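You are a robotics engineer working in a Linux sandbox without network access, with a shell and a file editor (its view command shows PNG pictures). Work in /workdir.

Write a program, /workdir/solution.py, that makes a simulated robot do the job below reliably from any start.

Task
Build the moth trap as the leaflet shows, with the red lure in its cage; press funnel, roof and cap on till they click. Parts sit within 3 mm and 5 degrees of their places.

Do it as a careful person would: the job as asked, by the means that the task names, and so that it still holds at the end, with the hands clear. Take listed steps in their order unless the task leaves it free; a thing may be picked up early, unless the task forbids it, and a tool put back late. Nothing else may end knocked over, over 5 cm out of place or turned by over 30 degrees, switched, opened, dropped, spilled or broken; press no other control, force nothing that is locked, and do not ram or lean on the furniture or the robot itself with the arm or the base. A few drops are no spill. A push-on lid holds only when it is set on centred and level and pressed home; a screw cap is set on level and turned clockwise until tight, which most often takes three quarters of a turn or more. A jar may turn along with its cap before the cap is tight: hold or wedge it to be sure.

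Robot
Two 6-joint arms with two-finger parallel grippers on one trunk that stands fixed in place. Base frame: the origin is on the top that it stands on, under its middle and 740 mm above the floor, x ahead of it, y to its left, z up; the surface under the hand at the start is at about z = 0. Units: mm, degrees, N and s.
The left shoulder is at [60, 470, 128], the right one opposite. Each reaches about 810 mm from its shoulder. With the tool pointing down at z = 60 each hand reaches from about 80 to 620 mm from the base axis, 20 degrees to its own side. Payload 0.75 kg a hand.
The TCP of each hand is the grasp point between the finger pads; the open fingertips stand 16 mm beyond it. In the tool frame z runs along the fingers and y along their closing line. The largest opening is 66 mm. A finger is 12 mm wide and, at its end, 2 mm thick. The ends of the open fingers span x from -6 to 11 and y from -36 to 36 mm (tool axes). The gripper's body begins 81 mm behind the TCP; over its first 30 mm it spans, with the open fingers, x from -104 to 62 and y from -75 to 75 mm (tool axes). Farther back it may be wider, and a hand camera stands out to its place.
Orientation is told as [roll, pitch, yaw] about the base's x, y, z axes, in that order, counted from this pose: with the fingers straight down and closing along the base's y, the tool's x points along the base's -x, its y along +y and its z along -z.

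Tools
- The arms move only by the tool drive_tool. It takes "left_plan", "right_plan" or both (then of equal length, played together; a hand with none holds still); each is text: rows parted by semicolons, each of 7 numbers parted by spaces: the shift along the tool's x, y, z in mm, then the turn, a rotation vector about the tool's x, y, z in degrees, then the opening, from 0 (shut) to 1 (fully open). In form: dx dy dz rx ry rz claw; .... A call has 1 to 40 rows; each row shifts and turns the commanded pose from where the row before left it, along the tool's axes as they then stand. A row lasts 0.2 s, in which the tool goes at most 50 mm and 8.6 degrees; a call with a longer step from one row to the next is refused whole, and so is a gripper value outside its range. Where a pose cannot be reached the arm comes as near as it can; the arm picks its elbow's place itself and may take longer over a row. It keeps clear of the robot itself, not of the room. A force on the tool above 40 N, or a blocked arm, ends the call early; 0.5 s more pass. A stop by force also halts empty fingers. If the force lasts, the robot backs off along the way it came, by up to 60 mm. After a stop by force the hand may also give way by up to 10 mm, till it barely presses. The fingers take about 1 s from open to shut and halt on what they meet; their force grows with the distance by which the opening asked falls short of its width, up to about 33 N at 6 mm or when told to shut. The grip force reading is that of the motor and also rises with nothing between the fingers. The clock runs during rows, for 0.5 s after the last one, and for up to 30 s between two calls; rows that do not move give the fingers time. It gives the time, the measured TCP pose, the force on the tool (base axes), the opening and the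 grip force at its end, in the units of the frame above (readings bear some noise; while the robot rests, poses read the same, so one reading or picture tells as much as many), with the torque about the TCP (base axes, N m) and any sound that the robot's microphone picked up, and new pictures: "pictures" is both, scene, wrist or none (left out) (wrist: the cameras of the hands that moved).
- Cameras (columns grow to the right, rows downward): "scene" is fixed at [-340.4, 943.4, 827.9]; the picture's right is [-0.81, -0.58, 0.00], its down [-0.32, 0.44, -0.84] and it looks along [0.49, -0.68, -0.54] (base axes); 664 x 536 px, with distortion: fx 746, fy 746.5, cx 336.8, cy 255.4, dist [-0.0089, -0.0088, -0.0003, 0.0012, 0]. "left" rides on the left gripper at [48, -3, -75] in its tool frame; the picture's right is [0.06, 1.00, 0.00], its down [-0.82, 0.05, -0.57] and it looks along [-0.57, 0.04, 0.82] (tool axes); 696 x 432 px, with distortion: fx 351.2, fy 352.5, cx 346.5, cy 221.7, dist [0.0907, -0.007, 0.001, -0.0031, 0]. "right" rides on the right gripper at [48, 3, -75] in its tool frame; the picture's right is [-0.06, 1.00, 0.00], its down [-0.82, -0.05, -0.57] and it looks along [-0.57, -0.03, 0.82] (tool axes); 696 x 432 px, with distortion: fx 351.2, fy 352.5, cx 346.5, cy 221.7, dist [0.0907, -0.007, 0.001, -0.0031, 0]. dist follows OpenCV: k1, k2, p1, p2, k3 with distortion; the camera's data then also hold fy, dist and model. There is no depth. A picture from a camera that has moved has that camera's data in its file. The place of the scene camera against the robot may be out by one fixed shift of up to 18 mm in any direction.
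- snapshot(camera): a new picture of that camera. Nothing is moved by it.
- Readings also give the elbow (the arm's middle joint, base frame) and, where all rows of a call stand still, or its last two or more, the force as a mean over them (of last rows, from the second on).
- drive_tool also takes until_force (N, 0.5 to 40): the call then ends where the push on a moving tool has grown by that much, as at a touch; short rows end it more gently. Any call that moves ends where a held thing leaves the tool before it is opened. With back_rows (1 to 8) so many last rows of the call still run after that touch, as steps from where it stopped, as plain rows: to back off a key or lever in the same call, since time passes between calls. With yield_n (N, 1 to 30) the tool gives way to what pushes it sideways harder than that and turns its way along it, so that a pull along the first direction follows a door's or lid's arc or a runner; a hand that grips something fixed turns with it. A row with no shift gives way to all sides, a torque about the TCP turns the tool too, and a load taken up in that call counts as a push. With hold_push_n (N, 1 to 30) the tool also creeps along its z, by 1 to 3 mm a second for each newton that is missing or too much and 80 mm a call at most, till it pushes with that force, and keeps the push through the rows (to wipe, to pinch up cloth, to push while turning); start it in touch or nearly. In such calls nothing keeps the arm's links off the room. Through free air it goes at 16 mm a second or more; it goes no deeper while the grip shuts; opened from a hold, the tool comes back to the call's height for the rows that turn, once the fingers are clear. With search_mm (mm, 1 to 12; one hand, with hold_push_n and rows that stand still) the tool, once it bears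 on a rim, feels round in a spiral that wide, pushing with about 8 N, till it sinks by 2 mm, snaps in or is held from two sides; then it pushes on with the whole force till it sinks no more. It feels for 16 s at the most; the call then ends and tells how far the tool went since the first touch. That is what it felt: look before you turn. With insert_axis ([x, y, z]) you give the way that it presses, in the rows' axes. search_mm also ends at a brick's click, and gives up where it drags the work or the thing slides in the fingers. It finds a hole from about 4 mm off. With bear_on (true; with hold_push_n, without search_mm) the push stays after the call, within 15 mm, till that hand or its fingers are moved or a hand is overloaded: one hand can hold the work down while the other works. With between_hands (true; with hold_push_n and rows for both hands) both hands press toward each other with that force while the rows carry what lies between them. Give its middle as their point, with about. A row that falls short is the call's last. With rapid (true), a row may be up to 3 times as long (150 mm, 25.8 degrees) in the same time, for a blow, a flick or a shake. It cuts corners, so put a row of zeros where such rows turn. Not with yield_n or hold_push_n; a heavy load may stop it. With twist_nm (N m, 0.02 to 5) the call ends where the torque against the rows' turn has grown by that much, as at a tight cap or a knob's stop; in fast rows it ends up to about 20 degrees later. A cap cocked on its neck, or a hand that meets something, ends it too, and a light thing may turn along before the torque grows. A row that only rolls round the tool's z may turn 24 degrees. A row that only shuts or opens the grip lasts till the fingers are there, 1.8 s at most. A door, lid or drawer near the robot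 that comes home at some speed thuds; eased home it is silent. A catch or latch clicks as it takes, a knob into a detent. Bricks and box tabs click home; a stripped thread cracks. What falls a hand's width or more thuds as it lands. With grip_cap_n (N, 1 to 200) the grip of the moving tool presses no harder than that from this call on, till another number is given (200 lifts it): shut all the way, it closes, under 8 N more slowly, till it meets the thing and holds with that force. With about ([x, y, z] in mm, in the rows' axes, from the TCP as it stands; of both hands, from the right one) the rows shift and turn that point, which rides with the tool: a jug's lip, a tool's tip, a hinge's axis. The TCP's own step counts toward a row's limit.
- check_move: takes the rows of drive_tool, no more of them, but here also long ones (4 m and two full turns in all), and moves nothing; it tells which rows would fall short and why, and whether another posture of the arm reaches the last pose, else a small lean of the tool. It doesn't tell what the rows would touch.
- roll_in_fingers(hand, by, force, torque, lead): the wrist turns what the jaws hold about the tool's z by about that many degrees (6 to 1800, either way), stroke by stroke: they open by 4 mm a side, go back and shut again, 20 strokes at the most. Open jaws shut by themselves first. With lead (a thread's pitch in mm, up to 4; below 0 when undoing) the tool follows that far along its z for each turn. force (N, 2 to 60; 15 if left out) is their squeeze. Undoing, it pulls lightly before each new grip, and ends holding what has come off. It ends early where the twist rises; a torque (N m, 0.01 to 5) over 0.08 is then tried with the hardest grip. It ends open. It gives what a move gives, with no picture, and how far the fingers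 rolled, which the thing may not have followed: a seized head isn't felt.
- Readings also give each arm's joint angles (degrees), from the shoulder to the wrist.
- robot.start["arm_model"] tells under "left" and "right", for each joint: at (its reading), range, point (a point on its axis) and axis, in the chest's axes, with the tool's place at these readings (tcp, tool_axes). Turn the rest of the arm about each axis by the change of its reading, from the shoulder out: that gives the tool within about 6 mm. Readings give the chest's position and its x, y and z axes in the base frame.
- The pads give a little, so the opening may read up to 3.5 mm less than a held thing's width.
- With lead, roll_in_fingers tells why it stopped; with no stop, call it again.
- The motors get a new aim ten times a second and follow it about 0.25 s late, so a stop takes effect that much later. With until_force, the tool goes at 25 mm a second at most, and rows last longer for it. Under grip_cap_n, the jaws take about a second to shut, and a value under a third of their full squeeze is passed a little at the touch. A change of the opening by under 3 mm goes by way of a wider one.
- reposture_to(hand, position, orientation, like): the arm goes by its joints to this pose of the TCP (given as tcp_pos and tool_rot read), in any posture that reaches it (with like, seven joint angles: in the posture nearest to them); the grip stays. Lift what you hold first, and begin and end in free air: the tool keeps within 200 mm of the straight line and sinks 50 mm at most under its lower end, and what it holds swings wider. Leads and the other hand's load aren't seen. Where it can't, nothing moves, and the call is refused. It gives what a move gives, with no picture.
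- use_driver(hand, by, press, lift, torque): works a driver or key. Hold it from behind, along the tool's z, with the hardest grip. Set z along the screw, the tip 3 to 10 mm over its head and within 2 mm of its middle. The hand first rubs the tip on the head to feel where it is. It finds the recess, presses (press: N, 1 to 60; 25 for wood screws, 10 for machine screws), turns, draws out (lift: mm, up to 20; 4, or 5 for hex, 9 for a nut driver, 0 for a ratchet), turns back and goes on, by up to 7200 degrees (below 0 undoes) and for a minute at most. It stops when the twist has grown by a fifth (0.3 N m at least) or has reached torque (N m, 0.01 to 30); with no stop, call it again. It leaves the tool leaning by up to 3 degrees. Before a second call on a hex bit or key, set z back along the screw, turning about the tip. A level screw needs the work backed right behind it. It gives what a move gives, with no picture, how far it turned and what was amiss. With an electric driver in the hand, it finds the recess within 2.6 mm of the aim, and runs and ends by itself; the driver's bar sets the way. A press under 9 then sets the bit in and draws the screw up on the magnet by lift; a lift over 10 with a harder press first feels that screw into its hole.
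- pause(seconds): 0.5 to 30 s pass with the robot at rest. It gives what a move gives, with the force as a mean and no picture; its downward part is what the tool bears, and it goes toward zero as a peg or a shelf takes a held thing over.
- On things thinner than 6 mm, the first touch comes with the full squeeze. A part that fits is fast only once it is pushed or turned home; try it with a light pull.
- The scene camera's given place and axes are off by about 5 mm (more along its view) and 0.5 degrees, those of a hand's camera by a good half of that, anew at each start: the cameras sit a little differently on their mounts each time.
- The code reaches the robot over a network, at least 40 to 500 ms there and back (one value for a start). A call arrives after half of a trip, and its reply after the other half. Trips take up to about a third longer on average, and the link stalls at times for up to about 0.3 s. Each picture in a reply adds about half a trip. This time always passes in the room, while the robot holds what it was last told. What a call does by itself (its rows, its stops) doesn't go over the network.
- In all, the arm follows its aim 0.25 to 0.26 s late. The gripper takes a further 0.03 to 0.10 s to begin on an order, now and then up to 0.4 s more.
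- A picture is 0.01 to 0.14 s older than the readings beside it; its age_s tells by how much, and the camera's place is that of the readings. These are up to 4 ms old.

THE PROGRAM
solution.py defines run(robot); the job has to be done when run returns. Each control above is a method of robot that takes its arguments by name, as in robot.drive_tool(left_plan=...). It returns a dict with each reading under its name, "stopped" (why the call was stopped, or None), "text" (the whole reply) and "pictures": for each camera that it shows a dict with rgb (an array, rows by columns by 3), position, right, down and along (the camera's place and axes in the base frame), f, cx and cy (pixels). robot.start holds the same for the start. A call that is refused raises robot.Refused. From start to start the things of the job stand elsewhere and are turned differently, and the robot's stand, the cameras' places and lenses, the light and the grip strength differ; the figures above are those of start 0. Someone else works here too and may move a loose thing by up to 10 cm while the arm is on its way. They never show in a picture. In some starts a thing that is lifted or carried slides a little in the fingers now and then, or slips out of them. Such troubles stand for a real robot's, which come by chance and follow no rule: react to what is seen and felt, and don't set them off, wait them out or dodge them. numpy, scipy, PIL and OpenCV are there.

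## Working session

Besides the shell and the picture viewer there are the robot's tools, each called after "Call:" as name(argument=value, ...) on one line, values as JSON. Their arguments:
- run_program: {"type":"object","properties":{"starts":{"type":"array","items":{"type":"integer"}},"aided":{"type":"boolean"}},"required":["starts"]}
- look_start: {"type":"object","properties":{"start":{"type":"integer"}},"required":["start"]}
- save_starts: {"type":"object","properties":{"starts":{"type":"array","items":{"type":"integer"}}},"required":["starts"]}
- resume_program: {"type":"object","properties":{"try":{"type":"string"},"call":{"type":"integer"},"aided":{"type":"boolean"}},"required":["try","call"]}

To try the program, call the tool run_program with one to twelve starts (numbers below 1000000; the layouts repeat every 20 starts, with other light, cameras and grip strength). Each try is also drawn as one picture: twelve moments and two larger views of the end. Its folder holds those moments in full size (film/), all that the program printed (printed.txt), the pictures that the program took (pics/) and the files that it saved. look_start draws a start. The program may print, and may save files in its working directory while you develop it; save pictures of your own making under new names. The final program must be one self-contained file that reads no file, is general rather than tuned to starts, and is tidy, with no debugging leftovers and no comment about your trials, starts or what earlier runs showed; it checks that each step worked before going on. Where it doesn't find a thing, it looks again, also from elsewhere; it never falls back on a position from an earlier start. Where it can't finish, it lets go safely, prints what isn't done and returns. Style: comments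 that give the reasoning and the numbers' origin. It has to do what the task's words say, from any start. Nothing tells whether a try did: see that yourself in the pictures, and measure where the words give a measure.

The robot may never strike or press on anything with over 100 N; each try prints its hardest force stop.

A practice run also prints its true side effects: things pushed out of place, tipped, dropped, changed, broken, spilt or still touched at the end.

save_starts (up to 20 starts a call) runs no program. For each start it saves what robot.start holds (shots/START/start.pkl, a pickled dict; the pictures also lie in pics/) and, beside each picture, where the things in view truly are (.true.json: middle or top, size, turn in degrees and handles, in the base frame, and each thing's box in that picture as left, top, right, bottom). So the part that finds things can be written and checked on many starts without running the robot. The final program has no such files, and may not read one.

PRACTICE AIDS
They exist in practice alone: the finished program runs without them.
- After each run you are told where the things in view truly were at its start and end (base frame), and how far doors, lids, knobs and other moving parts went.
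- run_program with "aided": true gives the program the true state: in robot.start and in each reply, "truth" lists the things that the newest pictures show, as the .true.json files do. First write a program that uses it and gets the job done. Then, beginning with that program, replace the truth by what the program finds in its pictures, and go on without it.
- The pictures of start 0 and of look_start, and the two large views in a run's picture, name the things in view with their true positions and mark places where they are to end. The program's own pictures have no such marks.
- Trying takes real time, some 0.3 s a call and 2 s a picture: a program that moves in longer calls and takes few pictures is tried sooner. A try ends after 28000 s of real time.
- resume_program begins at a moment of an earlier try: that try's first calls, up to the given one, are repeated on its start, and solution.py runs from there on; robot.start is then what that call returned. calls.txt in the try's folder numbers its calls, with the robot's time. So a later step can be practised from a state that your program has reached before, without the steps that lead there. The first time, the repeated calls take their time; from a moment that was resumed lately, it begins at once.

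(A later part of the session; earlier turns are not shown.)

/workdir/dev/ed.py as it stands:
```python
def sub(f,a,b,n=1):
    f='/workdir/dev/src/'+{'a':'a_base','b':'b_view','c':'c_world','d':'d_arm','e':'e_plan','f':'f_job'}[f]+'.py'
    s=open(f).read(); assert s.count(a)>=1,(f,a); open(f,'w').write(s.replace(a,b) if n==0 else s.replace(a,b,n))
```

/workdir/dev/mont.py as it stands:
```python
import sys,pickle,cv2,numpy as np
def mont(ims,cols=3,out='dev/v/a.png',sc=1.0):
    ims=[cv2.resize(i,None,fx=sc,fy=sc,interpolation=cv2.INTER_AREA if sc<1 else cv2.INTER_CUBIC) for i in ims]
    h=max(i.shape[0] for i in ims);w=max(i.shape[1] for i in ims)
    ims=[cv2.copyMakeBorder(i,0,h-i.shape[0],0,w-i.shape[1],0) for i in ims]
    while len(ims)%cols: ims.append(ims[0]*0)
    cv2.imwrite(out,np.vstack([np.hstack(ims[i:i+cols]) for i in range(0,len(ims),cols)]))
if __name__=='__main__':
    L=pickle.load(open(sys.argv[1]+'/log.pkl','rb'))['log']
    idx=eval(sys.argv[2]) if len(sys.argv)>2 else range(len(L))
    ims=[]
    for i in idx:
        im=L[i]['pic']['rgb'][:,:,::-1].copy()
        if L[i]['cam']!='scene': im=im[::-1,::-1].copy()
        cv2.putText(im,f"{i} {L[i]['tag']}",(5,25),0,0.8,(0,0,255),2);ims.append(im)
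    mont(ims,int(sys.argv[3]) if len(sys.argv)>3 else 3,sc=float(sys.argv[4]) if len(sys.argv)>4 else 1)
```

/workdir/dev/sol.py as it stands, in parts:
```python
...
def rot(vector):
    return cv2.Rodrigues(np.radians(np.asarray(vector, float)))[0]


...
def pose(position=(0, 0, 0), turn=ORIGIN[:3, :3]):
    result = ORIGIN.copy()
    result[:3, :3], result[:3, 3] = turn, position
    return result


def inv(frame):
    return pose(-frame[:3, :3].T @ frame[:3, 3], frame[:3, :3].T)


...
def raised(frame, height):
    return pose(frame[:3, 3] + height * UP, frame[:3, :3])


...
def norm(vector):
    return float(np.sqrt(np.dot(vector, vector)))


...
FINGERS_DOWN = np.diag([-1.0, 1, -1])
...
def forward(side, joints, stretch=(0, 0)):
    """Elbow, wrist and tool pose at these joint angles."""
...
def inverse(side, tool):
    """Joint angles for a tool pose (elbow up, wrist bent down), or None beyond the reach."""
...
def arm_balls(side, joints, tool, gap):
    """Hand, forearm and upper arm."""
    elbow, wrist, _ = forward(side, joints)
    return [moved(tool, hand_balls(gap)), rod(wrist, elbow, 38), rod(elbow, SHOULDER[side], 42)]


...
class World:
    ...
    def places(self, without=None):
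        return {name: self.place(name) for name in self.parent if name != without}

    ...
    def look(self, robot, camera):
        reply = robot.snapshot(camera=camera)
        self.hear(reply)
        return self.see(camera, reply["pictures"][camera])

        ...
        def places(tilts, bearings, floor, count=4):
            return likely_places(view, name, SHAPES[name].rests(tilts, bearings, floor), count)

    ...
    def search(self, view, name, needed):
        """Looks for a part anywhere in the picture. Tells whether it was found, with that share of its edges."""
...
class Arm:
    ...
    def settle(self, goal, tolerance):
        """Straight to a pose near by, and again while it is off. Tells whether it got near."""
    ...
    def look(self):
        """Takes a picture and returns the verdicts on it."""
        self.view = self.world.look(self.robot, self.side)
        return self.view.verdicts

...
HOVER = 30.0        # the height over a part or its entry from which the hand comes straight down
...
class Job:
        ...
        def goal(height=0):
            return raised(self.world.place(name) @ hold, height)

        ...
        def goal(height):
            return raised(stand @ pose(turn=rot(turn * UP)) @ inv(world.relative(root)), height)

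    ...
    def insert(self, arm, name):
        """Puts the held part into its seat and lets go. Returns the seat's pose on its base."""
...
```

```bash
cd /workdir; cat dev/src/d_arm.py
```

```text
# ----------------------------------------------------------------------------
# Moving an arm
# ----------------------------------------------------------------------------

# Measured by turning the joints to and fro, and by pressing on the table: how many degrees friction
# keeps each joint behind its aim; how far it sags; and its stiffness in N m for a degree.
PLAY = np.array([0.12, 0.62, 0.5, 0.15, 0.2, 0.15])
SAG = np.array([0, 0.05, 0.3, 0, 0, 0])
STIFFNESS = np.array([5, 5.5, 5, 2, 2, 2])
SHOULDER_JOINT, WRIST_JOINTS = 1, slice(3, 6)
TOUCH = 7.0     # N; friction alone makes the upward force read up to 5
POISE = 5.0     # the height from which a part is aimed at its opening


class Trouble(Exception):
    """A step that did not work."""


class Missing(Trouble):
    """A part that a full search did not bring up."""


class Knock(Trouble):
    """A hand that met something where the way was thought to be free."""


def other_side(side):
    return SIDES[1 - SIDES.index(side)]


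def radial(side, point):
    return bearing(point - SHOULDER[side])


class Room:
    """What an arm must keep clear of: table, leaflet, mast, the other arm and the parts."""

    def __init__(self, world, side, places=None, alone=False):
        self.side, self.leaflet = side, world.leaflet
        self.places = places if places is not None else {
            name: place for name, place in world.places().items() if world.chain(name)[-1] != side}
        other = other_side(side)
        # By check_move, an arm gives its own foot a berth that is some 30 mm wider.
        self.balls = np.vstack([MAST, *ARM_FEET.values(), [*SHOULDER[side], 98]])
        self.other = np.zeros((0, 4)) if alone else np.vstack(arm_balls(
            other, world.joints[other], world.place(other), world.gap[other]))

    def distance(self, balls, floor=0.0):
        """The least distance of the balls from anything, with the table counted at the height floor."""
        points = balls[:, :3]
        away = (cdist(points, self.balls[:, :3]) - self.balls[:, 3]).min(1)
        away = np.minimum(away, points[:, 2] - floor)
        if self.leaflet is not None:
            away = np.minimum(away, leaflet_distance(apply(inv(self.leaflet), points)) - LEAFLET_DOUBT)
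        return min([(away - balls[:, 3]).min()] + [SHAPES[name].distance(moved(inv(place), balls))
                                                   for name, place in self.places.items()])

    def in_sight(self, eye, target, spare):
        """Whether nothing stands between the two, up to spare mm from the target."""
        balls = rod(eye, target + spare * (eye - target) / norm(eye - target), 5)
        return self.distance(balls) > 0 and (cdist(balls[:, :3], self.other[:, :3]) > self.other[:, 3]).all()

    def clearance(self, tool, gap, load=None, floor=0.0):
        """The least distance of arm, hand and load (balls, tool frame) from anything."""
        joints = inverse(self.side, tool)
        if not within_range(joints, 2):
            return -np.inf
        links = [moved(tool, load)] if load is not None else []
        links += arm_balls(self.side, joints, tool, gap)
        balls = np.vstack(links)
        between_arms = cdist(balls[:, :3], self.other[:, :3]) - self.other[:, 3] - balls[:, 3:]
        # The upper arm starts in its own foot, so it is checked against the other arm only.
        return min(self.distance(np.vstack(links[:-1]), floor), between_arms.min(initial=np.inf))


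def within_range(joints, spare):
    """With so many degrees to spare for the joints' errors: 4 to work there, 2 to pass through.

    Elbow and wrist must keep well off their straight postures, at 11 and 0 degrees. The straighter
    the wrist, the farther its two rolling joints swing as the tool is trimmed at work.
    """
    if joints is None or joints[2] < 17 + 4 * spare or joints[4] < 3 * spare:
        return False
    spare = spare + 4 * (spare - 2) / np.tan(np.radians(min(joints[4], 90))) * np.array([0, 0, 0, 1, 0, 1])
    return (joints > JOINT_RANGE[0] + spare).all() and (joints < JOINT_RANGE[1] - spare).all()


def line(start, end, stride=20.0):
    """Poses along the straight way, without the start."""
    step = between(start, end)
    count = int(max(norm(step[:3]), 4 * norm(step[3:])) / stride) + 1
    return [nudged(start, step * (i + 1) / count) for i in range(count)]


def swing(side, start, end):
    """Poses along the way on which all joints turn evenly, without the start."""
    first, last = inverse(side, start), inverse(side, end)
    count = int(max(abs(last - first) * [2.5, 2.5, 1.5, 1, 1, 1]) / 6) + 1
    return [forward(side, joints)[2] for joints in np.linspace(first, last, count + 1)[1:]]


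def climb(side, tool, clearance):
    """Poses from this one up to 440 mm. Where straight up is tight or out of reach, a stride also
    goes in, out or aside, or leans the hand outward, which draws the wrist in."""
    path = [tool]
    while path[-1][2, 3] < 440:
        out = outward(radial(side, path[-1][:3, 3]))
        across, best, best_worth = np.cross(UP, out), None, -np.inf
        for penalty, (ahead, aside, lean) in enumerate(((0, 0, 0), (0, 0, 5), (-15, 0, 0), (-15, 0, 5), (0, 15, 0),
                                                       (0, -15, 0), (15, 0, 0), (-35, 0, 0))):
            if best_worth >= 28 - penalty:
                break
            tool = nudged(path[-1], np.r_[20 * UP + ahead * out + aside * across, -lean * across])
            worth = min(clearance(tool), 28) - penalty
            if worth > best_worth:
                best, best_worth = tool, worth
        if best is None:
            break
        path.append(best)
    return path


class Arm:
    def __init__(self, robot, world, side):
        self.robot, self.world, self.side = robot, world, side
        self.claw, self.reply, self.heard, self.view = 1.0, {}, "", None
        self.handle = None          # the part by which it holds its load
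        self.watches = None         # the part in the other hand that it has come to look at
        self.aim, self.sag = world.read[side], SAG.copy()   # the aim is the commanded pose

    @property
    def tool(self):
        return self.world.place(self.side)

    @property
    def gap(self):
        return self.world.gap[self.side]

    @property
    def held(self):
        return next((name for name, parent in self.world.parent.items() if parent == self.side), None)

    @property
    def slipped(self):
        """The thinnest hold, the pot's rim, keeps the fingers 4 mm apart."""
        return self.held is not None and self.gap < 1.5

    def load(self):
        """What the hand carries, as points in the tool frame."""
        points = [apply(inv(self.tool) @ self.world.place(name), SHAPES[name].hull)
                  for name in self.world.stack(self.side)]
        return np.pad(np.vstack(points), [(0, 0), (0, 1)]) if points else None

    @property
    def angles(self):
        """Worked back from the tool's pose, which reads finer than the joints."""
        return inverse(self.side, self.world.read[self.side])

    @property
    def push(self):
        """How hard the tool is pushed up."""
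        return self.reply[self.side + "_ft_force"][2]

    def play(self, aims):
        """Commands these poses, one a row, with the grip as it is set."""
        for first in range(0, len(aims), 40):
            batch = [self.aim, *aims[first:first + 40]]
            steps = [inv(before) @ after for before, after in zip(batch, batch[1:])]
            plan = "; ".join(" ".join(f"{v:.3f}" for v in [*step[:3, 3], *rotvec(step[:3, :3]), self.claw])
                             for step in steps)
            self.reply = self.robot.drive_tool(**{self.side + "_plan": plan})
            self.world.note(self.reply)
            self.heard += self.world.hear(self.reply)
            halted = self.reply["stopped"] or "out of reach" in self.reply["text"] and "out of reach"
            self.aim = self.world.read[self.side] if halted else batch[-1]
            if self.slipped:
                raise Trouble(f"the {self.held} slipped out of the fingers")
            if halted:
                raise (Knock if "force" in halted else Trouble)(f"the {self.side} arm was stopped ({halted})")

    def set_claw(self, opening):
        self.claw = opening / OPENING
        self.play([self.aim] * 3)

    def turn_joints(self, targets, anew=False):
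        """Takes the joints through these angles, each with its aim ahead by its play.

        A joint that is not to turn is held by its friction: it is aimed where it stands if its play
        is wide or all aims are set anew, else it keeps its aim.
        Returns by how much the turned joints missed.
        """
        at, turned, aims = self.angles, np.zeros(6, bool), [self.aim]
        aim = np.where((PLAY > 0.3) | anew, at - self.sag, inverse(self.side, self.aim))
        for angles in targets:
            turns = abs(angles - at) > 0.05
            aim = np.where(turns, angles - self.sag + np.sign(angles - at) * PLAY, aim)
            at, turned = np.where(turns, angles, at), turned | turns
            aims += line(aims[-1], forward(self.side, aim)[2], 33)
        self.play(aims[1:] + aims[-1:])
        return turned * (self.angles - at)

    def turn_freely(self, targets):
        """The same in free air, where a miss teaches the sag. Up to 0.3 degrees of it is chance."""
        miss = self.turn_joints(targets)
        if self.push < TOUCH:
            self.sag += np.sign(miss) * np.maximum(np.minimum(abs(miss) / 2, 0.2), abs(miss) - 0.5)

    def way(self, path, stride):
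        """Joint angles through these true poses, at most stride mm apart."""
        angles = [inverse(self.side, self.world.reading_for(self.side, tool))
                  for start, end in zip([self.tool, *path], path) for tool in line(start, end, stride)]
        if any(row is None for row in angles):
            raise Trouble(f"the {self.side} arm can't reach that far")
        return angles

    def move(self, *path):
        self.watches = None
        self.turn_freely(self.way(path, 22 if self.held else 30))

    def rise(self, height):
        """Straight up, as far as it reaches. No height just takes the push off, so that no joint creeps."""
        while height > 0 and not within_range(inverse(self.side, raised(self.tool, height)), 3):
            height -= 5
        self.turn_joints(self.way([raised(self.tool, max(height, 0))], 12), anew=True)

    def settle(self, goal, tolerance):
        """Straight to a pose near by, and again while it is off. Tells whether it got near."""
        for _ in range(4):
            self.turn_freely(self.way([goal], 8))
            off = between(self.tool, goal)
            if max(norm(off[:2]), abs(off[2]) / 1.5, norm(off[3:])) < tolerance or self.push > TOUCH + 2:
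                break
        print("   settle", _, off, self.push)  # DEV
        return norm(off[:3]) < tolerance + 3

    def levers(self, points):
        """How these points of the tool move for a degree of each joint: point, direction, joint."""
        angles = self.angles
        return slopes(lambda step: apply(forward(self.side, angles + step)[2], points), 6)

    def take_aim(self, goal, points, tolerance):
        """From just above a pose, trims the wrist till a dip will bring the tool's points onto it.

        Each joint sticks and then slips by some 0.3 degrees. That is 2.5 mm for the long links but
        only 1 mm for the wrist, so a few tries with the wrist alone land within half of that.
        """
        for attempt in range(14):
            error, levers = apply(goal, points) - apply(self.tool, points), self.levers(points)
            # The dip's arc will take up the height and so shift the points a little.
            arc = levers[:, :2, SHOULDER_JOINT] / levers[:, 2:, SHOULDER_JOINT].mean()
            miss = error[:, :2] - arc * error[:, 2].mean()
            if np.linalg.norm(miss, axis=1).max() < tolerance * (1 + attempt / 12):
                break
            if error[:, 2].max() > -1.5 or abs(miss).max() > 4:
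                self.settle(raised(goal, POISE), 2)
                continue
            effect = (levers[:, :2] - arc[..., None] * levers[:, 2].mean(0))[..., WRIST_JOINTS].reshape(-1, 3)
            angles = self.angles
            angles[WRIST_JOINTS] += np.linalg.solve(effect.T @ effect + 0.3 * np.eye(3), effect.T @ miss.ravel())
            self.turn_freely([angles])
        print("   aim", attempt, np.linalg.norm(miss, axis=1).max().round(2), error[:, 2].mean().round(1))  # DEV

    def dip(self, height):
        """Down to that height by the shoulder alone, whose jerks are nearly upright and so do no harm."""
        angles, lever = self.angles, self.levers(np.zeros((1, 3)))[0, 2, SHOULDER_JOINT]
        step = np.eye(6)[SHOULDER_JOINT] * min(height - self.tool[2, 3], 0) / lever
        self.turn_joints([angles + step / 2, angles + step])

    def creep(self, goal):
        """Slowly to a pose near by, at which the hand may touch something."""
        self.turn_joints(self.way([goal], 4), anew=True)

    def press(self, goal, point, most):
        """To the goal, then bears straight down at a point of the tool. Tells whether that clicked.

        The cap clicks at about 12 N. From 15 N on, a sideways drift can pry the funnel's catch open,
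        so the push grows by only 2 N at a time and each step leans against the drift.
        """
        self.creep(goal)
        for _ in range(most):
            print("   press", _, between(goal, self.tool), self.reply[self.side + "_ft_force"], self.heard)  # DEV
            if "snap" in self.heard or self.push > most or self.tool[2, 3] < goal[2, 3] - 6:
                break
            torques = -2 * self.levers(point[None])[0, 2] * np.degrees(1e-3)
            aim = forward(self.side, inverse(self.side, self.aim) + torques / STIFFNESS)[2]
            self.play([pose((goal - self.tool)[:3, 3] * [0.6, 0.6, 0]) @ aim] * 2)
        return "snap" in self.heard

    def ways(self, goal, clearance):
        """Paths to try, the short ones first: up, across and down, and then also drawn in on top."""
        if inverse(self.side, goal) is None or inverse(self.side, self.tool) is None:
            return
        yield swing(self.side, self.tool, goal)
        climbs = [climb(self.side, end, clearance) for end in (self.tool, goal)]
        for pull, height in grid([0, 100, 200], [120, 200, 280, 360, 440]):
            up, down = ([tool for i, tool in enumerate(poses) if not i or tool[2, 3] < height + 10]
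                        for poses in climbs)
            first, last = (pose(-pull * outward(radial(self.side, poses[-1][:3, 3]))) @ poses[-1]
                           for poses in (up, down))
            if clearance(first) > -np.inf and clearance(last) > -np.inf:
                yield (up[1:] + line(up[-1], first) + swing(self.side, first, last) + line(last, down[-1])
                       + down[-2::-1])

    def route(self, goal):
        """A clear way to the goal, or None."""
        room, load = Room(self.world, self.side), self.load()

        def clearance(tool):
            return room.clearance(tool, max(self.gap, self.claw * OPENING), load)

        ends = [(end[:3, 3], clearance(end)) for end in (self.tool, goal)]
        best, best_score = None, -10
        for path in self.ways(goal, clearance):
            score = np.inf
            for tool in path:
                # 25 mm covers the arm's lag and cut corners; near the ends less has to do.
                wanted = min(25, *[0.8 * max(free, 0) + 0.1 * norm(tool[:3, 3] - at) for at, free in ends])
                score = min(score, clearance(tool) - wanted)
                if score <= best_score:
                    break
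            else:
                best, best_score = path, score
                if score >= 0:
                    break
        return best

    def travel(self, goal):
        path = self.route(goal)
        if path is None:
            raise Trouble(f"the {self.side} arm finds no clear way")
        self.move(*path)

    def look(self):
        """Takes a picture and returns the verdicts on it."""
        self.view = self.world.look(self.robot, self.side)
        return self.view.verdicts

    def looking_at(self, target, distance, heading, slope):
        """The tool pose whose camera sees the target below the fingertips, so far away and down."""
        # The camera's picture is free of the fingers from 3 to 27 degrees off the tool's axis.
        tool = tool_pose([0, 0, 0], heading, 90 - slope - 19)
        sight = rot(heading * UP) @ rot(slope * Y_AXIS) @ X_AXIS
        eye = (tool @ self.world.given_mount[self.side])[:3, 3]
        return pose(target - distance * sight - eye, tool[:3, :3])

    def viewpoints(self, target, spare, distances, slopes_down, turns):
        """Free poses with a clear view of the target: for each turn off the arm's line, the best."""
        room = Room(self.world, self.side)
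        for turn in turns:
            for slope, distance in grid(slopes_down, distances):
                tool = self.looking_at(target, distance, radial(self.side, target) + turn, slope)
                eye = (tool @ self.world.given_mount[self.side])[:3, 3]
                if (within_range(inverse(self.side, tool), 4) and room.clearance(tool, OPENING) > 22
                        and room.in_sight(eye, target, spare)):
                    yield tool
                    break

    def look_from(self, tool):
        """The verdicts on a picture from there; none if there is no way."""
        path = self.route(tool)
        if path is None:
            return {}
        self.move(*path)
        return self.look()
```

View /workdir/runs/072_start192/film.png

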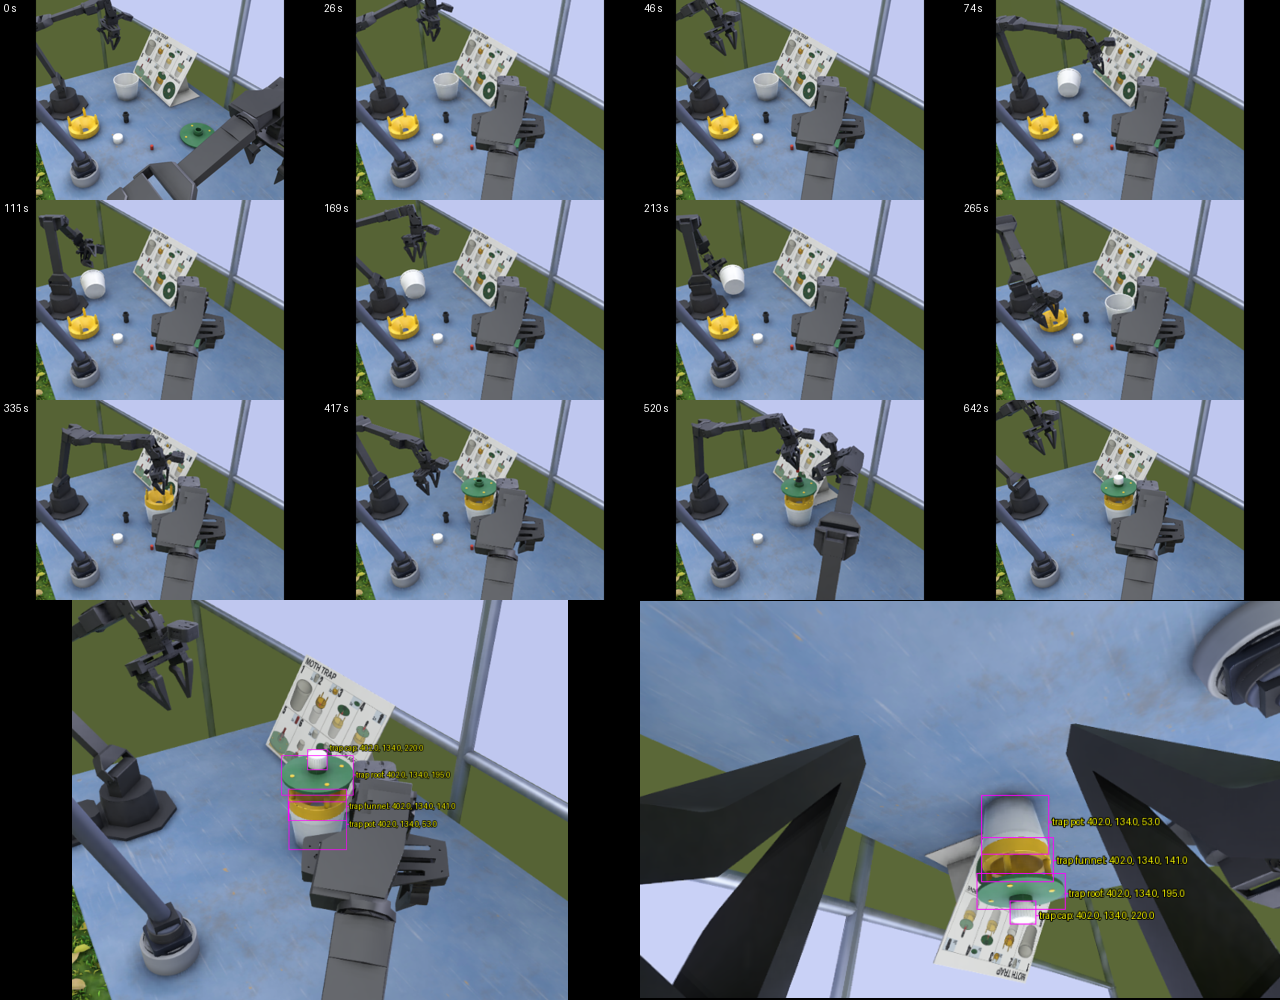

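```bash
cd /workdir; sed -n 50,75p runs/072_start192/calls.txt | cut -c1-260; echo; head -c 1500 runs/072_start192/moves.txt; ls runs/072_start192/w | head; ls runs/072_start192/film; cat dev/rec.py
```

```text
50 155.2 s drive_tool
51 155.5 s snapshot
52 157.7 s drive_tool
53 158.0 s snapshot
54 160.2 s drive_tool
55 169.1 s drive_tool
56 172.2 s drive_tool
57 192.2 s drive_tool
58 192.6 s snapshot
59 199.9 s drive_tool
60 200.2 s snapshot
61 202.6 s drive_tool
62 203.0 s snapshot
63 205.1 s drive_tool
64 206.3 s drive_tool
65 206.7 s snapshot
66 208.3 s drive_tool
67 209.6 s drive_tool
68 211.8 s drive_tool
69 213.5 s drive_tool
70 213.9 s snapshot
71 214.5 s snapshot
72 223.9 s drive_tool
73 228.2 s drive_tool
74 228.6 s snapshot
75 230.4 s drive_tool

c1 t3 l 4 [ 3.6  0.3 41.4] at [317.2 413.8 341.6] [ 0.4  0.4 -0.5] F [-3.2  0.4 -3.4] g 66.1 0.0  
c2 t4 r 3 [ 2.8 -0.  21.3] at [ 303.8 -469.2  344.6] [0.1 0.6 0.2] F [-1.9  0.3 -2.3] g 65.7 0.1  
c3 t10 r 21 [-122.5  257.2    7.7] at [ 298.8 -200.3  338.5] [ -0.5 -14.6  50.3] F [-2.  -2.6 -1.1] g 65.7 0.0  
c5 t15 r 17 [-104.   -79.3   13.3] at [ 168.2 -202.2  336.1] [  2.    0.6 111. ] F [0.7 2.  1.3] g 65.7 0.0  
c7 t21 r 22 [ 12.2 -24.   -0.4] at [ 197.9 -204.2  334.3] [ -2.8 -23.6  -8.5] F [0.5 3.6 2.2] g 65.7 0.0  
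c9 t26 r 17 [ 57.3 -90.9 -10.4] at [ 182.  -332.5  338.3] [  1.3 -19.2  55.8] F [0.  0.5 2.4] g 65.7 0.0  
c11 t30 l 16 [-122.9 -197.2    8.6] at [291.3 190.  335.3] [ -3.7 -14.2 -49.8] F [-0.4  2.5 -2.2] g 66.1 0.1  
c13 t34 l 9 [-99.6  86.8  16.6] at [158.8 201.9 340.4] [  -3.2   -1.6 -108.7] F [ 2.7 -3.   0.6] g 66.1 0.0  
c15 t40 l 22 [16.  25.  -4.1] at [193.7 203.  333.2] [ -0.1 -20.9  11. ] F [ 0.1 -2.8  1.2] g 66.1 0.0  
c17 t45 l 17 [55.8 87.7 -5.7] at [177.9 328.3 341.7] [ -4.4 -20.8 -53.3] F [-0.1  0.3  2.2] g 66.1 0.1  
c20 t55 l 19 [ 103.8  229.1 -186. ] at [368.8 458.6 161.3] [ -5.6 -18.3   5.5] F [ 0.3 -0.4  2. ] g 66.1 0.0  
c22 t57 l 5 [ -2.7  -0.5 -29.1] at [366.7 459.8 132.1] [ -5.3 -18.2   8.9] F [0.4 1.1 0.7] g 66.1 0.1  
c24 t60 l 5 [ -1.3   0.6 -26.6] at [366.9 460.4 107.1] [ -5.  -18.4  10. ] F [-0.4  0.4  1.8] g 66.1 0.0  
c25 t61 l 2 [-0.4 -0.5  6.1] at [366.2 459.1 107.1] [ -4.8 -18.6   9.6] F [ 2.4 -0.3  0.2] g 66.1 0.1  
c27 t63 000.pkl
001.pkl
002.pkl
003.pkl
004.pkl
005.pkl
006.pkl
007.pkl
008.pkl
009.pkl
00_0s.png
01_26s.png
02_46s.png
03_74s.png
04_111s.png
05_169s.png
06_213s.png
07_265s.png
08_335s.png
09_417s.png
10_520s.png
11_642s.png
# dev-only recorder: dumps the world before every picture; the log goes to log.txt
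import pickle,cv2,numpy as np,os,time,builtins
np.set_printoptions(precision=1,suppress=True,linewidth=200)
class Rec:
    def __init__(s,robot,mod):
        s._r=robot;s.start=robot.start;s.Refused=robot.Refused;s.truth={};s.n=0;s.k=0;s.t=0;s.t0=time.time();s.mod=mod
        s._t(robot.start);os.makedirs('w',exist_ok=True);s.f=open('log.txt','w');s.g=open('moves.txt','w');s.short=[];s.w=None
        def pr(*a,**k):
            builtins.print(*a,**k,file=s.f,flush=True);t=' '.join(map(str,a))
            if not t.startswith((' ','STEP')): s.short.append(f'[c{s.n}] {t}')
        mod['print']=s.pr=pr
        W=mod['World'];W._see=W.see
        def see(w,camera,pic,*a,**k):
            s.w=w;p=dict(pic);p['rgb']=cv2.imencode('.png',pic['rgb'])[1]
            before=pickle.dumps(w.__dict__)
            v=W._see(w,camera,pic,*a,**k)
            pickle.dump(dict(before=before,camera=camera,pic=p,truth=s.truth,args=(a,k),call=s.n),open(f'w/{s.k:03d}.pkl','wb'))
            out=[]
            for n,vd in v.verdicts.items():
                if vd in (None,'hidden'): continue
                e=''
                if n in s.truth and n in w.parent and s.fresh:
                    e='(%.0f,%.0f,%.0f)'%tuple(mod['apply'](w.place(n),mod['SHAPES'][n].middle)-s.truth[n]['centre'])
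                out.append(f'{n}:{vd[0]}{e}')
            pr(f'  #{s.k} c{s.n} t{s.t:.0f} {camera}',*out);s.k+=1
            return v
        W.see=see
    def _t(s,r):
        s.fresh=bool(r.get('truth'));s.t=r.get('time_s',s.t)
        if s.fresh: s.truth={t['name'].split()[-1]:t for t in r['truth']}
    def __getattr__(s,name):
        f=getattr(s._r,name)
        def call(*a,**k):
            r=f(*a,**k);s.n+=1;s._t(r)
            for sd in('left','right'):
                if sd+'_plan' in k:
                    rows=np.array([[float(x) for x in row.split()] for row in k[sd+'_plan'].split(';')])
                    ro,pi,ya=r[sd+'_tool_rot'];R=s.mod['rot'];M=R([0,0,ya])@R([0,pi,0])@R([ro,0,0])@np.diag([-1,1,-1.])
                    builtins.print(f'c{s.n} t{s.t:.0f}',sd[0],len(rows),M@rows[:,:3].sum(0),'at',np.array(r[sd+'_tcp_pos']),np.array(r[sd+'_tool_rot']),'F',np.array(r[sd+'_ft_force']),'g',r[sd+'_finger_gap'],r[sd+'_finger_force'],r.get('heard') or '',{x:v for x,v in k.items() if 'plan' not in x} or '',file=s.g,flush=True)
            if r.get('stopped') or r.get('heard'):
                sd=[x for x in('left','right') if x+'_plan' in k][:1] or ['left']
                s.pr(f"{'  ' if 'snap' in (r.get('heard') or '') and not r.get('stopped') else ''}! c{s.n} t{s.t:.0f}",(r.get('stopped') or '').split(';')[0] or None,r.get('heard'),sd[0],r.get(sd[0]+'_tcp_pos'),r.get(sd[0]+'_finger_gap'))
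            return r
        return call
    def finish(s):
        if s.w is not None and s.w.leaflet is not None: s.pr('  leaflet',s.mod['apply'](s.w.leaflet,[96.5,0,0]),s.mod['bearing'](s.w.leaflet[:3,0])-90)
        s.pr(f'  end: {s.k} pictures, {time.time()-s.t0:.0f} s real, {time.process_time():.0f} s cpu')
        for t in [t for t in s.short if "held thing" not in t][:5]: builtins.print(t[:130].replace('; the commanded pose is now the measured one',''))
```

```bash
cd /workdir; cat dev/pm.py; python dev/pm.py 072_start192 2 0.9 56 58 68 70; ls dev/v | head
```

```text
import sys,cv2,glob
sys.path.insert(0,'dev')
from mont import mont
run=sys.argv[1];ims=[]
for n in sys.argv[4:]:
    f=glob.glob(f'runs/{run}/pics/{int(n):03d}_*.png')[0];im=cv2.imread(f)
    if 'scene' not in f: im=im[::-1,::-1].copy()
    cv2.putText(im,n,(5,25),0,.8,(0,0,255),2);ims.append(im)
mont(ims,int(sys.argv[2]),sc=float(sys.argv[3]))
1025.pkl
a.png
b.png
sheet_left.png
sheet_right.png
sheet_scene.png
t41.txt
t45a.pkl
t45b.pkl
```

```bash
cd /workdir; grep -E '^c(39|41|43|45|46|50|52|54|55|59|61) ' runs/072_start192/moves.txt; cat > dev/t51.py <<'EOF'
import sys,pickle,numpy as np
sys.path.insert(0,'dev')
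import sol; from sol import *
np.set_printoptions(precision=1,suppress=True,linewidth=200)
import re
for l in open('runs/072_start192/moves.txt'):
    c=int(l.split()[0][1:])
    if c in (41,43,45,50,52,54,59,61,63):
        a=re.findall(r'\[([^\]]*)\]',l)
        p=np.array(a[1].split(),float);ro,pi,ya=np.array(a[2].split(),float)
        M=rot([0,0,ya])@rot([0,pi,0])@rot([ro,0,0])@FINGERS_DOWN
        T=pose(p,M);j=inverse('left',T)
        h,f,u=arm_balls('left',j,T,66)
        d=lambda A,B:(cdist(A[:,:3],B[:,:3])-B[:,3]-A[:,3:]).min()
        e,w,_=forward('left',j)
        print(c,j,'hand-upper',round(d(h,u)),'hand-fore(excl)',round(d(h[:42+84],f[2:])),'elbow',e,'wrist',w,a[3])
EOF
python dev/t51.py
```

```text
c39 t103 l 25 [-116.   124.5 -136.5] at [170.8 484.6 201. ] [ -6.1 -10.8  14.1] F [1.1 0.2 0.7] g 65.4 0.1  
c41 t111 l 28 [ 87.8  66.6 -11.5] at [265.6 541.6 190.6] [-81.3  13.1   8.5] F [-0.9 -2.   0.1] g 65.4 0.1  
c43 t113 l 5 [ -1.9   2.5 -30.3] at [264.9 543.3 174.8] [-82.3  10.4  11.6] F [ 1.5  0.  28. ] g 59.4 0.1  
c45 t116 l 6 [  3.2  -1.2 -26.8] at [267.5 544.3 176. ] [-84.6   9.6  12.3] F [ 0.3 -0.6 -0.8] g 60.3 0.2  
c46 t125 l 40 [-176.6 -160.1  -36.3] at [200.7 334.3 303.9] [ -9.7 -10.6 -45.3] F [ 0.2 -0.2 -1.6] g 65.9 0.0  
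c50 t155 l 31 [ 64.5 137.4 -38.8] at [247.8 561.5 197.4] [-85.8  -6.8  14.4] F [0.2 0.1 1.7] g 65.9 0.2  
c52 t158 l 5 [  1.4  -4.8 -31.1] at [250.2 561.9 172.5] [-86.1  -5.1  14.2] F [-0.6  3.6 19.4] g 61.2 0.1  
c54 t160 l 6 [  0.5  -1.7 -28.2] at [251.  563.9 170.1] [-88.4  -4.5  15.2] F [0.  0.5 0.7] g 56.7 0.0  
c55 t169 l 40 [-127.8 -209.3  -29.5] at [219.2 352.6 288.7] [-15.4  -5.5 -42.8] F [ 0.2 -0.1 -0.4] g 65.6 0.2  
c59 t200 l 29 [  -9.9   48.7 -142.4] at [199.8 581.9 105.4] [-43.1  33.8  53. ] F [0.5 1.3 1.2] g 65.6 0.1  
c61 t203 l 6 [ -2.5  -5.5 -33.4] at [199.2 575.3  69.7] [-41.   34.9  53.5] F [-0.4 -0.6  0.8] g 65.6 0.1  
41 [-55.7   7.5 123.6  47.  117.8 -42.9] hand-upper 110 hand-fore(excl) -19 elbow [115.8 551.6 417.5] wrist [243.2 738.1 220.1] -0.9 -2.   0.1
43 [-57.7   9.1 126.2  47.6 114.8 -48. ] hand-upper 104 hand-fore(excl) -16 elbow [117.1 560.3 414.7] wrist [229.8 738.4 201.2]  1.5  0.  28. 
45 [-58.   10.1 126.5  49.2 115.4 -48.9] hand-upper 103 hand-fore(excl) -17 elbow [119.2 564.9 412.8] wrist [228.1 739.5 194.6]  0.3 -0.6 -0.8
50 [-64.3   7.2 126.1  48.5 120.  -63.7] hand-upper 92 hand-fore(excl) -21 elbow [102.1 557.8 418. ] wrist [196.5 754.3 211.9] 0.2 0.1 1.7
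52 [-63.8  11.4 126.9  46.9 116.9 -66. ] hand-upper 91 hand-fore(excl) -14 elbow [112.1 576.1 410.2] wrist [200.1 755.  186. ] -0.6  3.6 19.4
54 [-64.3  13.1 127.2  47.7 117.4 -66.3] hand-upper 91 hand-fore(excl) -14 elbow [115.  584.1 406.5] wrist [198.2 756.7 175.7] 0.  0.5 0.7
59 [-72.9  -1.9 134.5  30.3  92.4 -17.7] hand-upper 100 hand-fore(excl) 23 elbow [ 74.7 517.9 429.8] wrist [139.6 729.  226.8] 0.5 1.3 1.2
61 [-71.4   2.9 137.4  29.6  85.1 -19.6] hand-upper 97 hand-fore(excl) 31 elbow [ 84.  541.4 424.5] wrist [145.1 722.8 193.5] -0.4 -0.6  0.8
63 [-71.2   8.2 138.2  29.6  79.9 -22. ] hand-upper 102 hand-fore(excl) 37 elbow [ 92.9 566.9 416.3] wrist [146.3 724.1 166.5] 0.1 1.  1.3
```

View /workdir/runs/072_start192/film/04_111s.png

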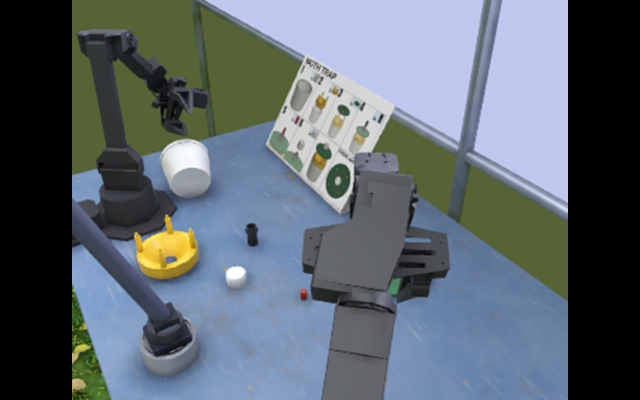

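View /workdir/dev/v/a.png

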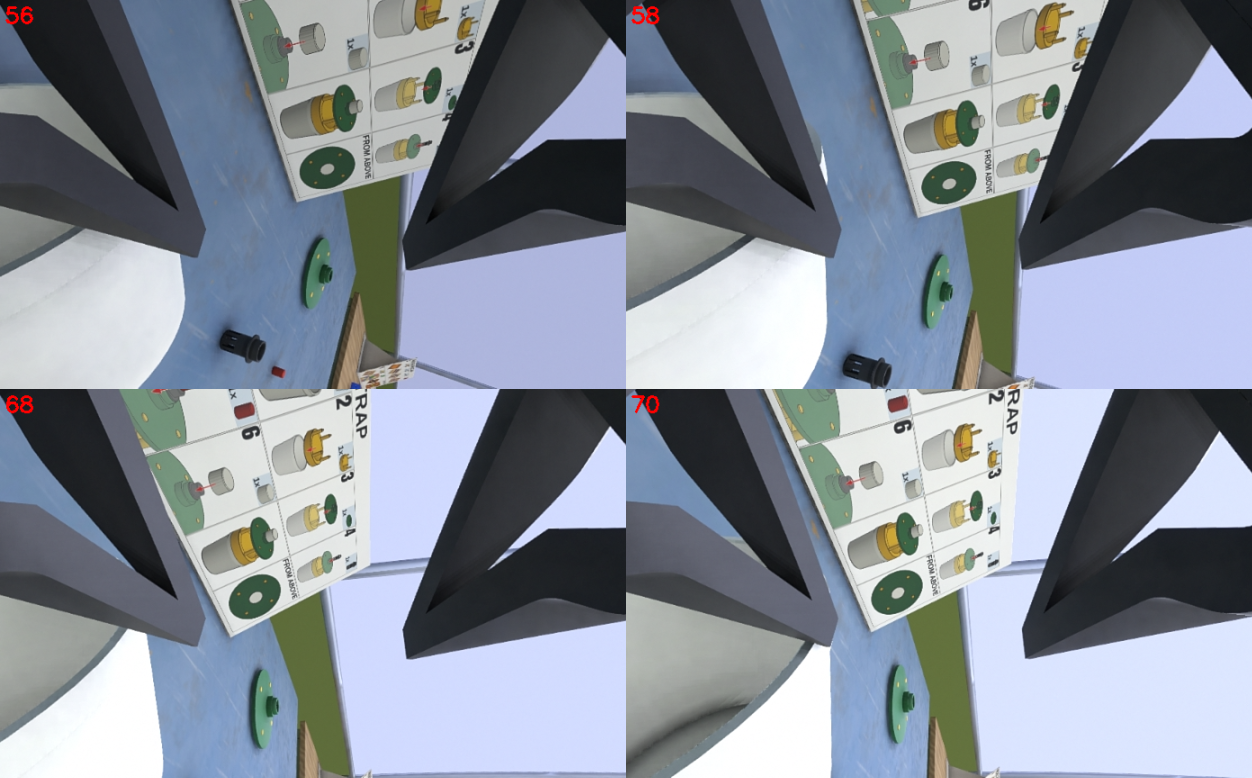

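```bash
cd /workdir; cp dev/sol.py dev/sol_old.py; cd dev; python - <<'EOF'
from ed import sub
sub('e', """            way_in = (inv(places[name]) @ raised(tool, height) for height in (0, 12, 25, 45))
""", """            # In steps of 6 mm, no fingertip can pass through the pot's wall unnoticed.
            way_in = (inv(places[name]) @ raised(tool, height) for height in np.linspace(0, 2 * HOVER, 11))
""")
sub('f', """        arm.settle(goal(HOVER), 2)
        second = arm.look().get(name)
""", """        if not arm.settle(goal(HOVER), 2):
            return False
        second = arm.look().get(name)
""")
EOF
cd ..; sh dev/build.sh; cat dev/build.sh; ls -t dev/t*.py | head -5; cat dev/t50.py; cat dev/replay.py | head -40
python - <<'EOF'
import glob,re,numpy as np
big=[];n=0
for f in sorted(glob.glob('/workdir/runs/0[67]*/log.txt')):
    L=open(f).read().split('\n')
    for i,l in enumerate(L):
        if l.strip().startswith('plan ') and i+2<len(L) and L[i+2].strip().startswith('settle'):
            v=np.array(re.search(r'\[([^\]]*)\]',L[i+2]).group(1).split(),float);n+=1
            if np.linalg.norm(v[:3])>4: big.append((f[14:28],l.strip(),L[i+2].strip()))
print(n);[print(b) for b in big]
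EOF
```

```text
#!/bin/sh
cd /workdir; cat dev/src/*.py > dev/sol.py
dev/t51.py
dev/t48.py
dev/t50.py
dev/t49.py
dev/t47.py
from show import *
for i in range(83,90):
    w,d,pic=load(rundir('071_start174'),i);w.see(d['camera'],pic);print(i,round(bearing(w.place('cap')[:3,0]),1),np.sqrt(w.cov.diagonal()[w.slots['cap']][5]).round(1))
# replay of the held phases of recorded runs with the present code (loosening approximated)
from show import *
import sol,os
def phases(run,part):
    n=len(glob.glob(run+'/w/*.pkl'));cur=[];out=[]
    for i in range(n):
        d=pickle.load(open(f'{run}/w/{i:03d}.pkl','rb'));b=pickle.loads(d['before'])
        if b['parent'].get(part) in SIDES: cur.append(i)
        elif cur: out.append(cur);cur=[]
    return out+([cur] if cur else [])
def sync(w,b):
    for s in SIDES:
        read=b.read[s];way=norm(between(w.read[s],read)*[1,1,1,4,4,4])
        keep,slot=np.exp(-(way+6)/200),w.slots[s][DRIFT]
        w.state[slot]*=keep;w.cov[slot]*=keep;w.cov[:,slot]*=keep;w.cov[slot,slot]+=(1-keep**2)*DRIFT_SPREAD**2
        w.read[s],w.gap[s],w.joints[s]=read,b.gap[s],b.joints[s]
def replay(run,idx,part,verbose=False):
    w=None;res=[]
    for i in idx:
        b,d,pic=load(run,i)
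        if w is None: w=b;side=w.parent[part]
        else:
            way=norm(between(w.read[side],b.read[side])[:3]);sync(w,b)
            if d['camera']==side:
                k=1.5 if way>60 else .6;w.loosen(part,spread_of(k,k,k))
                if part!='pot': w.loosen('pot',spread_of(k,k,k))
        v=w.see(d['camera'],pic);nt=[x for x in getattr(v,'notes',[]) if x[0]==part]
        rel=w.relative(part);res.append((i,d['camera']==side,v.verdicts.get(part),nt[0][-1] if nt else None,rel[:3,3].copy(),rel[:3,2].copy()))
        if verbose: print(i,'own' if d['camera']==side else 'oth',v.verdicts.get(part),nt and nt[0][1:],rel[:3,3],rel[:3,2]*57.3,round(w.doubt(part,side),2))
    return res
def summary(runs,part):
    S={True:[],False:[]};J=[];none=0
    for run in runs:
        for idx in phases(run,part):
            r=replay(run,idx[:14],part)
            for x in r:
                if x[3] is not None: S[x[1]].append(x[3])
                else: none+=1
            P=np.array([x[4] for x in r]);J+=list(np.linalg.norm(P[2:]-np.median(P,0),axis=1))
    q=lambda a:np.percentile(a,[50,80,95,100]).round(1) if len(a) else ''
675
('062_start111/l', "plan cap (np.float64(0.2), 'right', 20, 0, 66.0)", 'settle 3 [-0.9  0.   4.5  0.1 -0.1  0.1] -2.4')
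('063_start112/l', "plan cap (0.9, 'right', 20, 0, 66.0)", 'settle 3 [-1.6  1.9  4.6  0.7 -0.   0.3] -2.3')
('063_start117/l', "plan cage (np.float64(3.3), 'right', 30, 0, 66.0)", 'settle 3 [-1.1  0.9  3.9  0.4 -0.   0. ] -2.4')
('064_start128/l', "plan cap (5.3, 'right', 40, 0, 66.0)", 'settle 3 [-0.3  0.6  4.3  0.3 -0.2  0.1] -0.8')
('064_start130/l', "plan pot (0.3, 'right', 20, 0, 66.0)", 'settle 3 [-0.4 -0.6 -7.  -0.5 -0.1  0.1] -1.6')
('065_start139/l', "plan cage (np.float64(4.4), 'left', 40, 0, 66.0)", 'settle 3 [ 1.9 -0.4  8.2 -0.5  0.2  0.1] -0.8')
('066_start149/l', "plan cap (0.1, 'right', 20, 0, 66.0)", 'settle 3 [ 1.2  1.   4.1  0.3 -0.1 -0.2] 0.2')
('068_start1025/', "plan cage (9.8, 'right', 40, 84, 66.0)", 'settle 3 [ 0.1  0.5  5.1  0.4 -0.2 -0.1] -0.6')
('069_start159/l', "plan cap (0.1, 'left', 20, 0, 66.0)", 'settle 3 [ 1.2 -0.8  6.7 -0.3 -0.1  0.1] -1.2')
('070_start166/l', "plan cage (np.float64(7.3), 'right', 10, 84, 66.0)", 'settle 3 [ 0.7  1.3  5.   0.8 -0.1 -0.1] -2.2')
('070_start167/l', "plan roof (np.float64(3.1), 'left', 30, 0, 66.0)", 'settle 3 [-1.1  1.2 -7.5  0.7  0.3 -0.2] -0.3')
('070_start167/l', "plan cap (np.float64(5.3), 'right', 50, 0, 66.0)", 'settle 3 [ 2.8 -0.5  6.2  0.6 -0.5 -0. ] -2.6')
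('070_start172/l', "plan roof (1.2, 'right', 20, 0, 66.0)", 'settle 3 [ 0.   0.3  5.5  0.4 -0.4  0.2] -1.6')
('070_start173/l', "plan cage (np.float64(8.0), 'right', 30, 0, 66.0)", 'settle 3 [ 1.  -0.2  4.2  0.6  0.1 -0.2] -1.5')
('071_start171/l', "plan cap (np.float64(0.8), 'right', 20, 0, 66.0)", 'settle 3 [ 0.8 -0.1  4.8  0.2 -0.1  0.4] -0.4')
('071_start182/l', "plan pot (0.3, 'left', 20, 0, 66.0)", 'settle 3 [-0.1  0.   4.5 -0.4 -0.3  0. ] 0.0')
('072_start192/l', "plan pot (6.0, 'left', 77, 82, 66.0)", 'settle 0 [ -0.6   5.2 -10.8   2.3   0.1   1. ] 28.0')
('072_start192/l', "plan pot (6.2, 'left', 82, 82, 66.0)", 'settle 0 [-2.5 -6.3 -6.   0.8  1.4 -1.9] 19.4')
```

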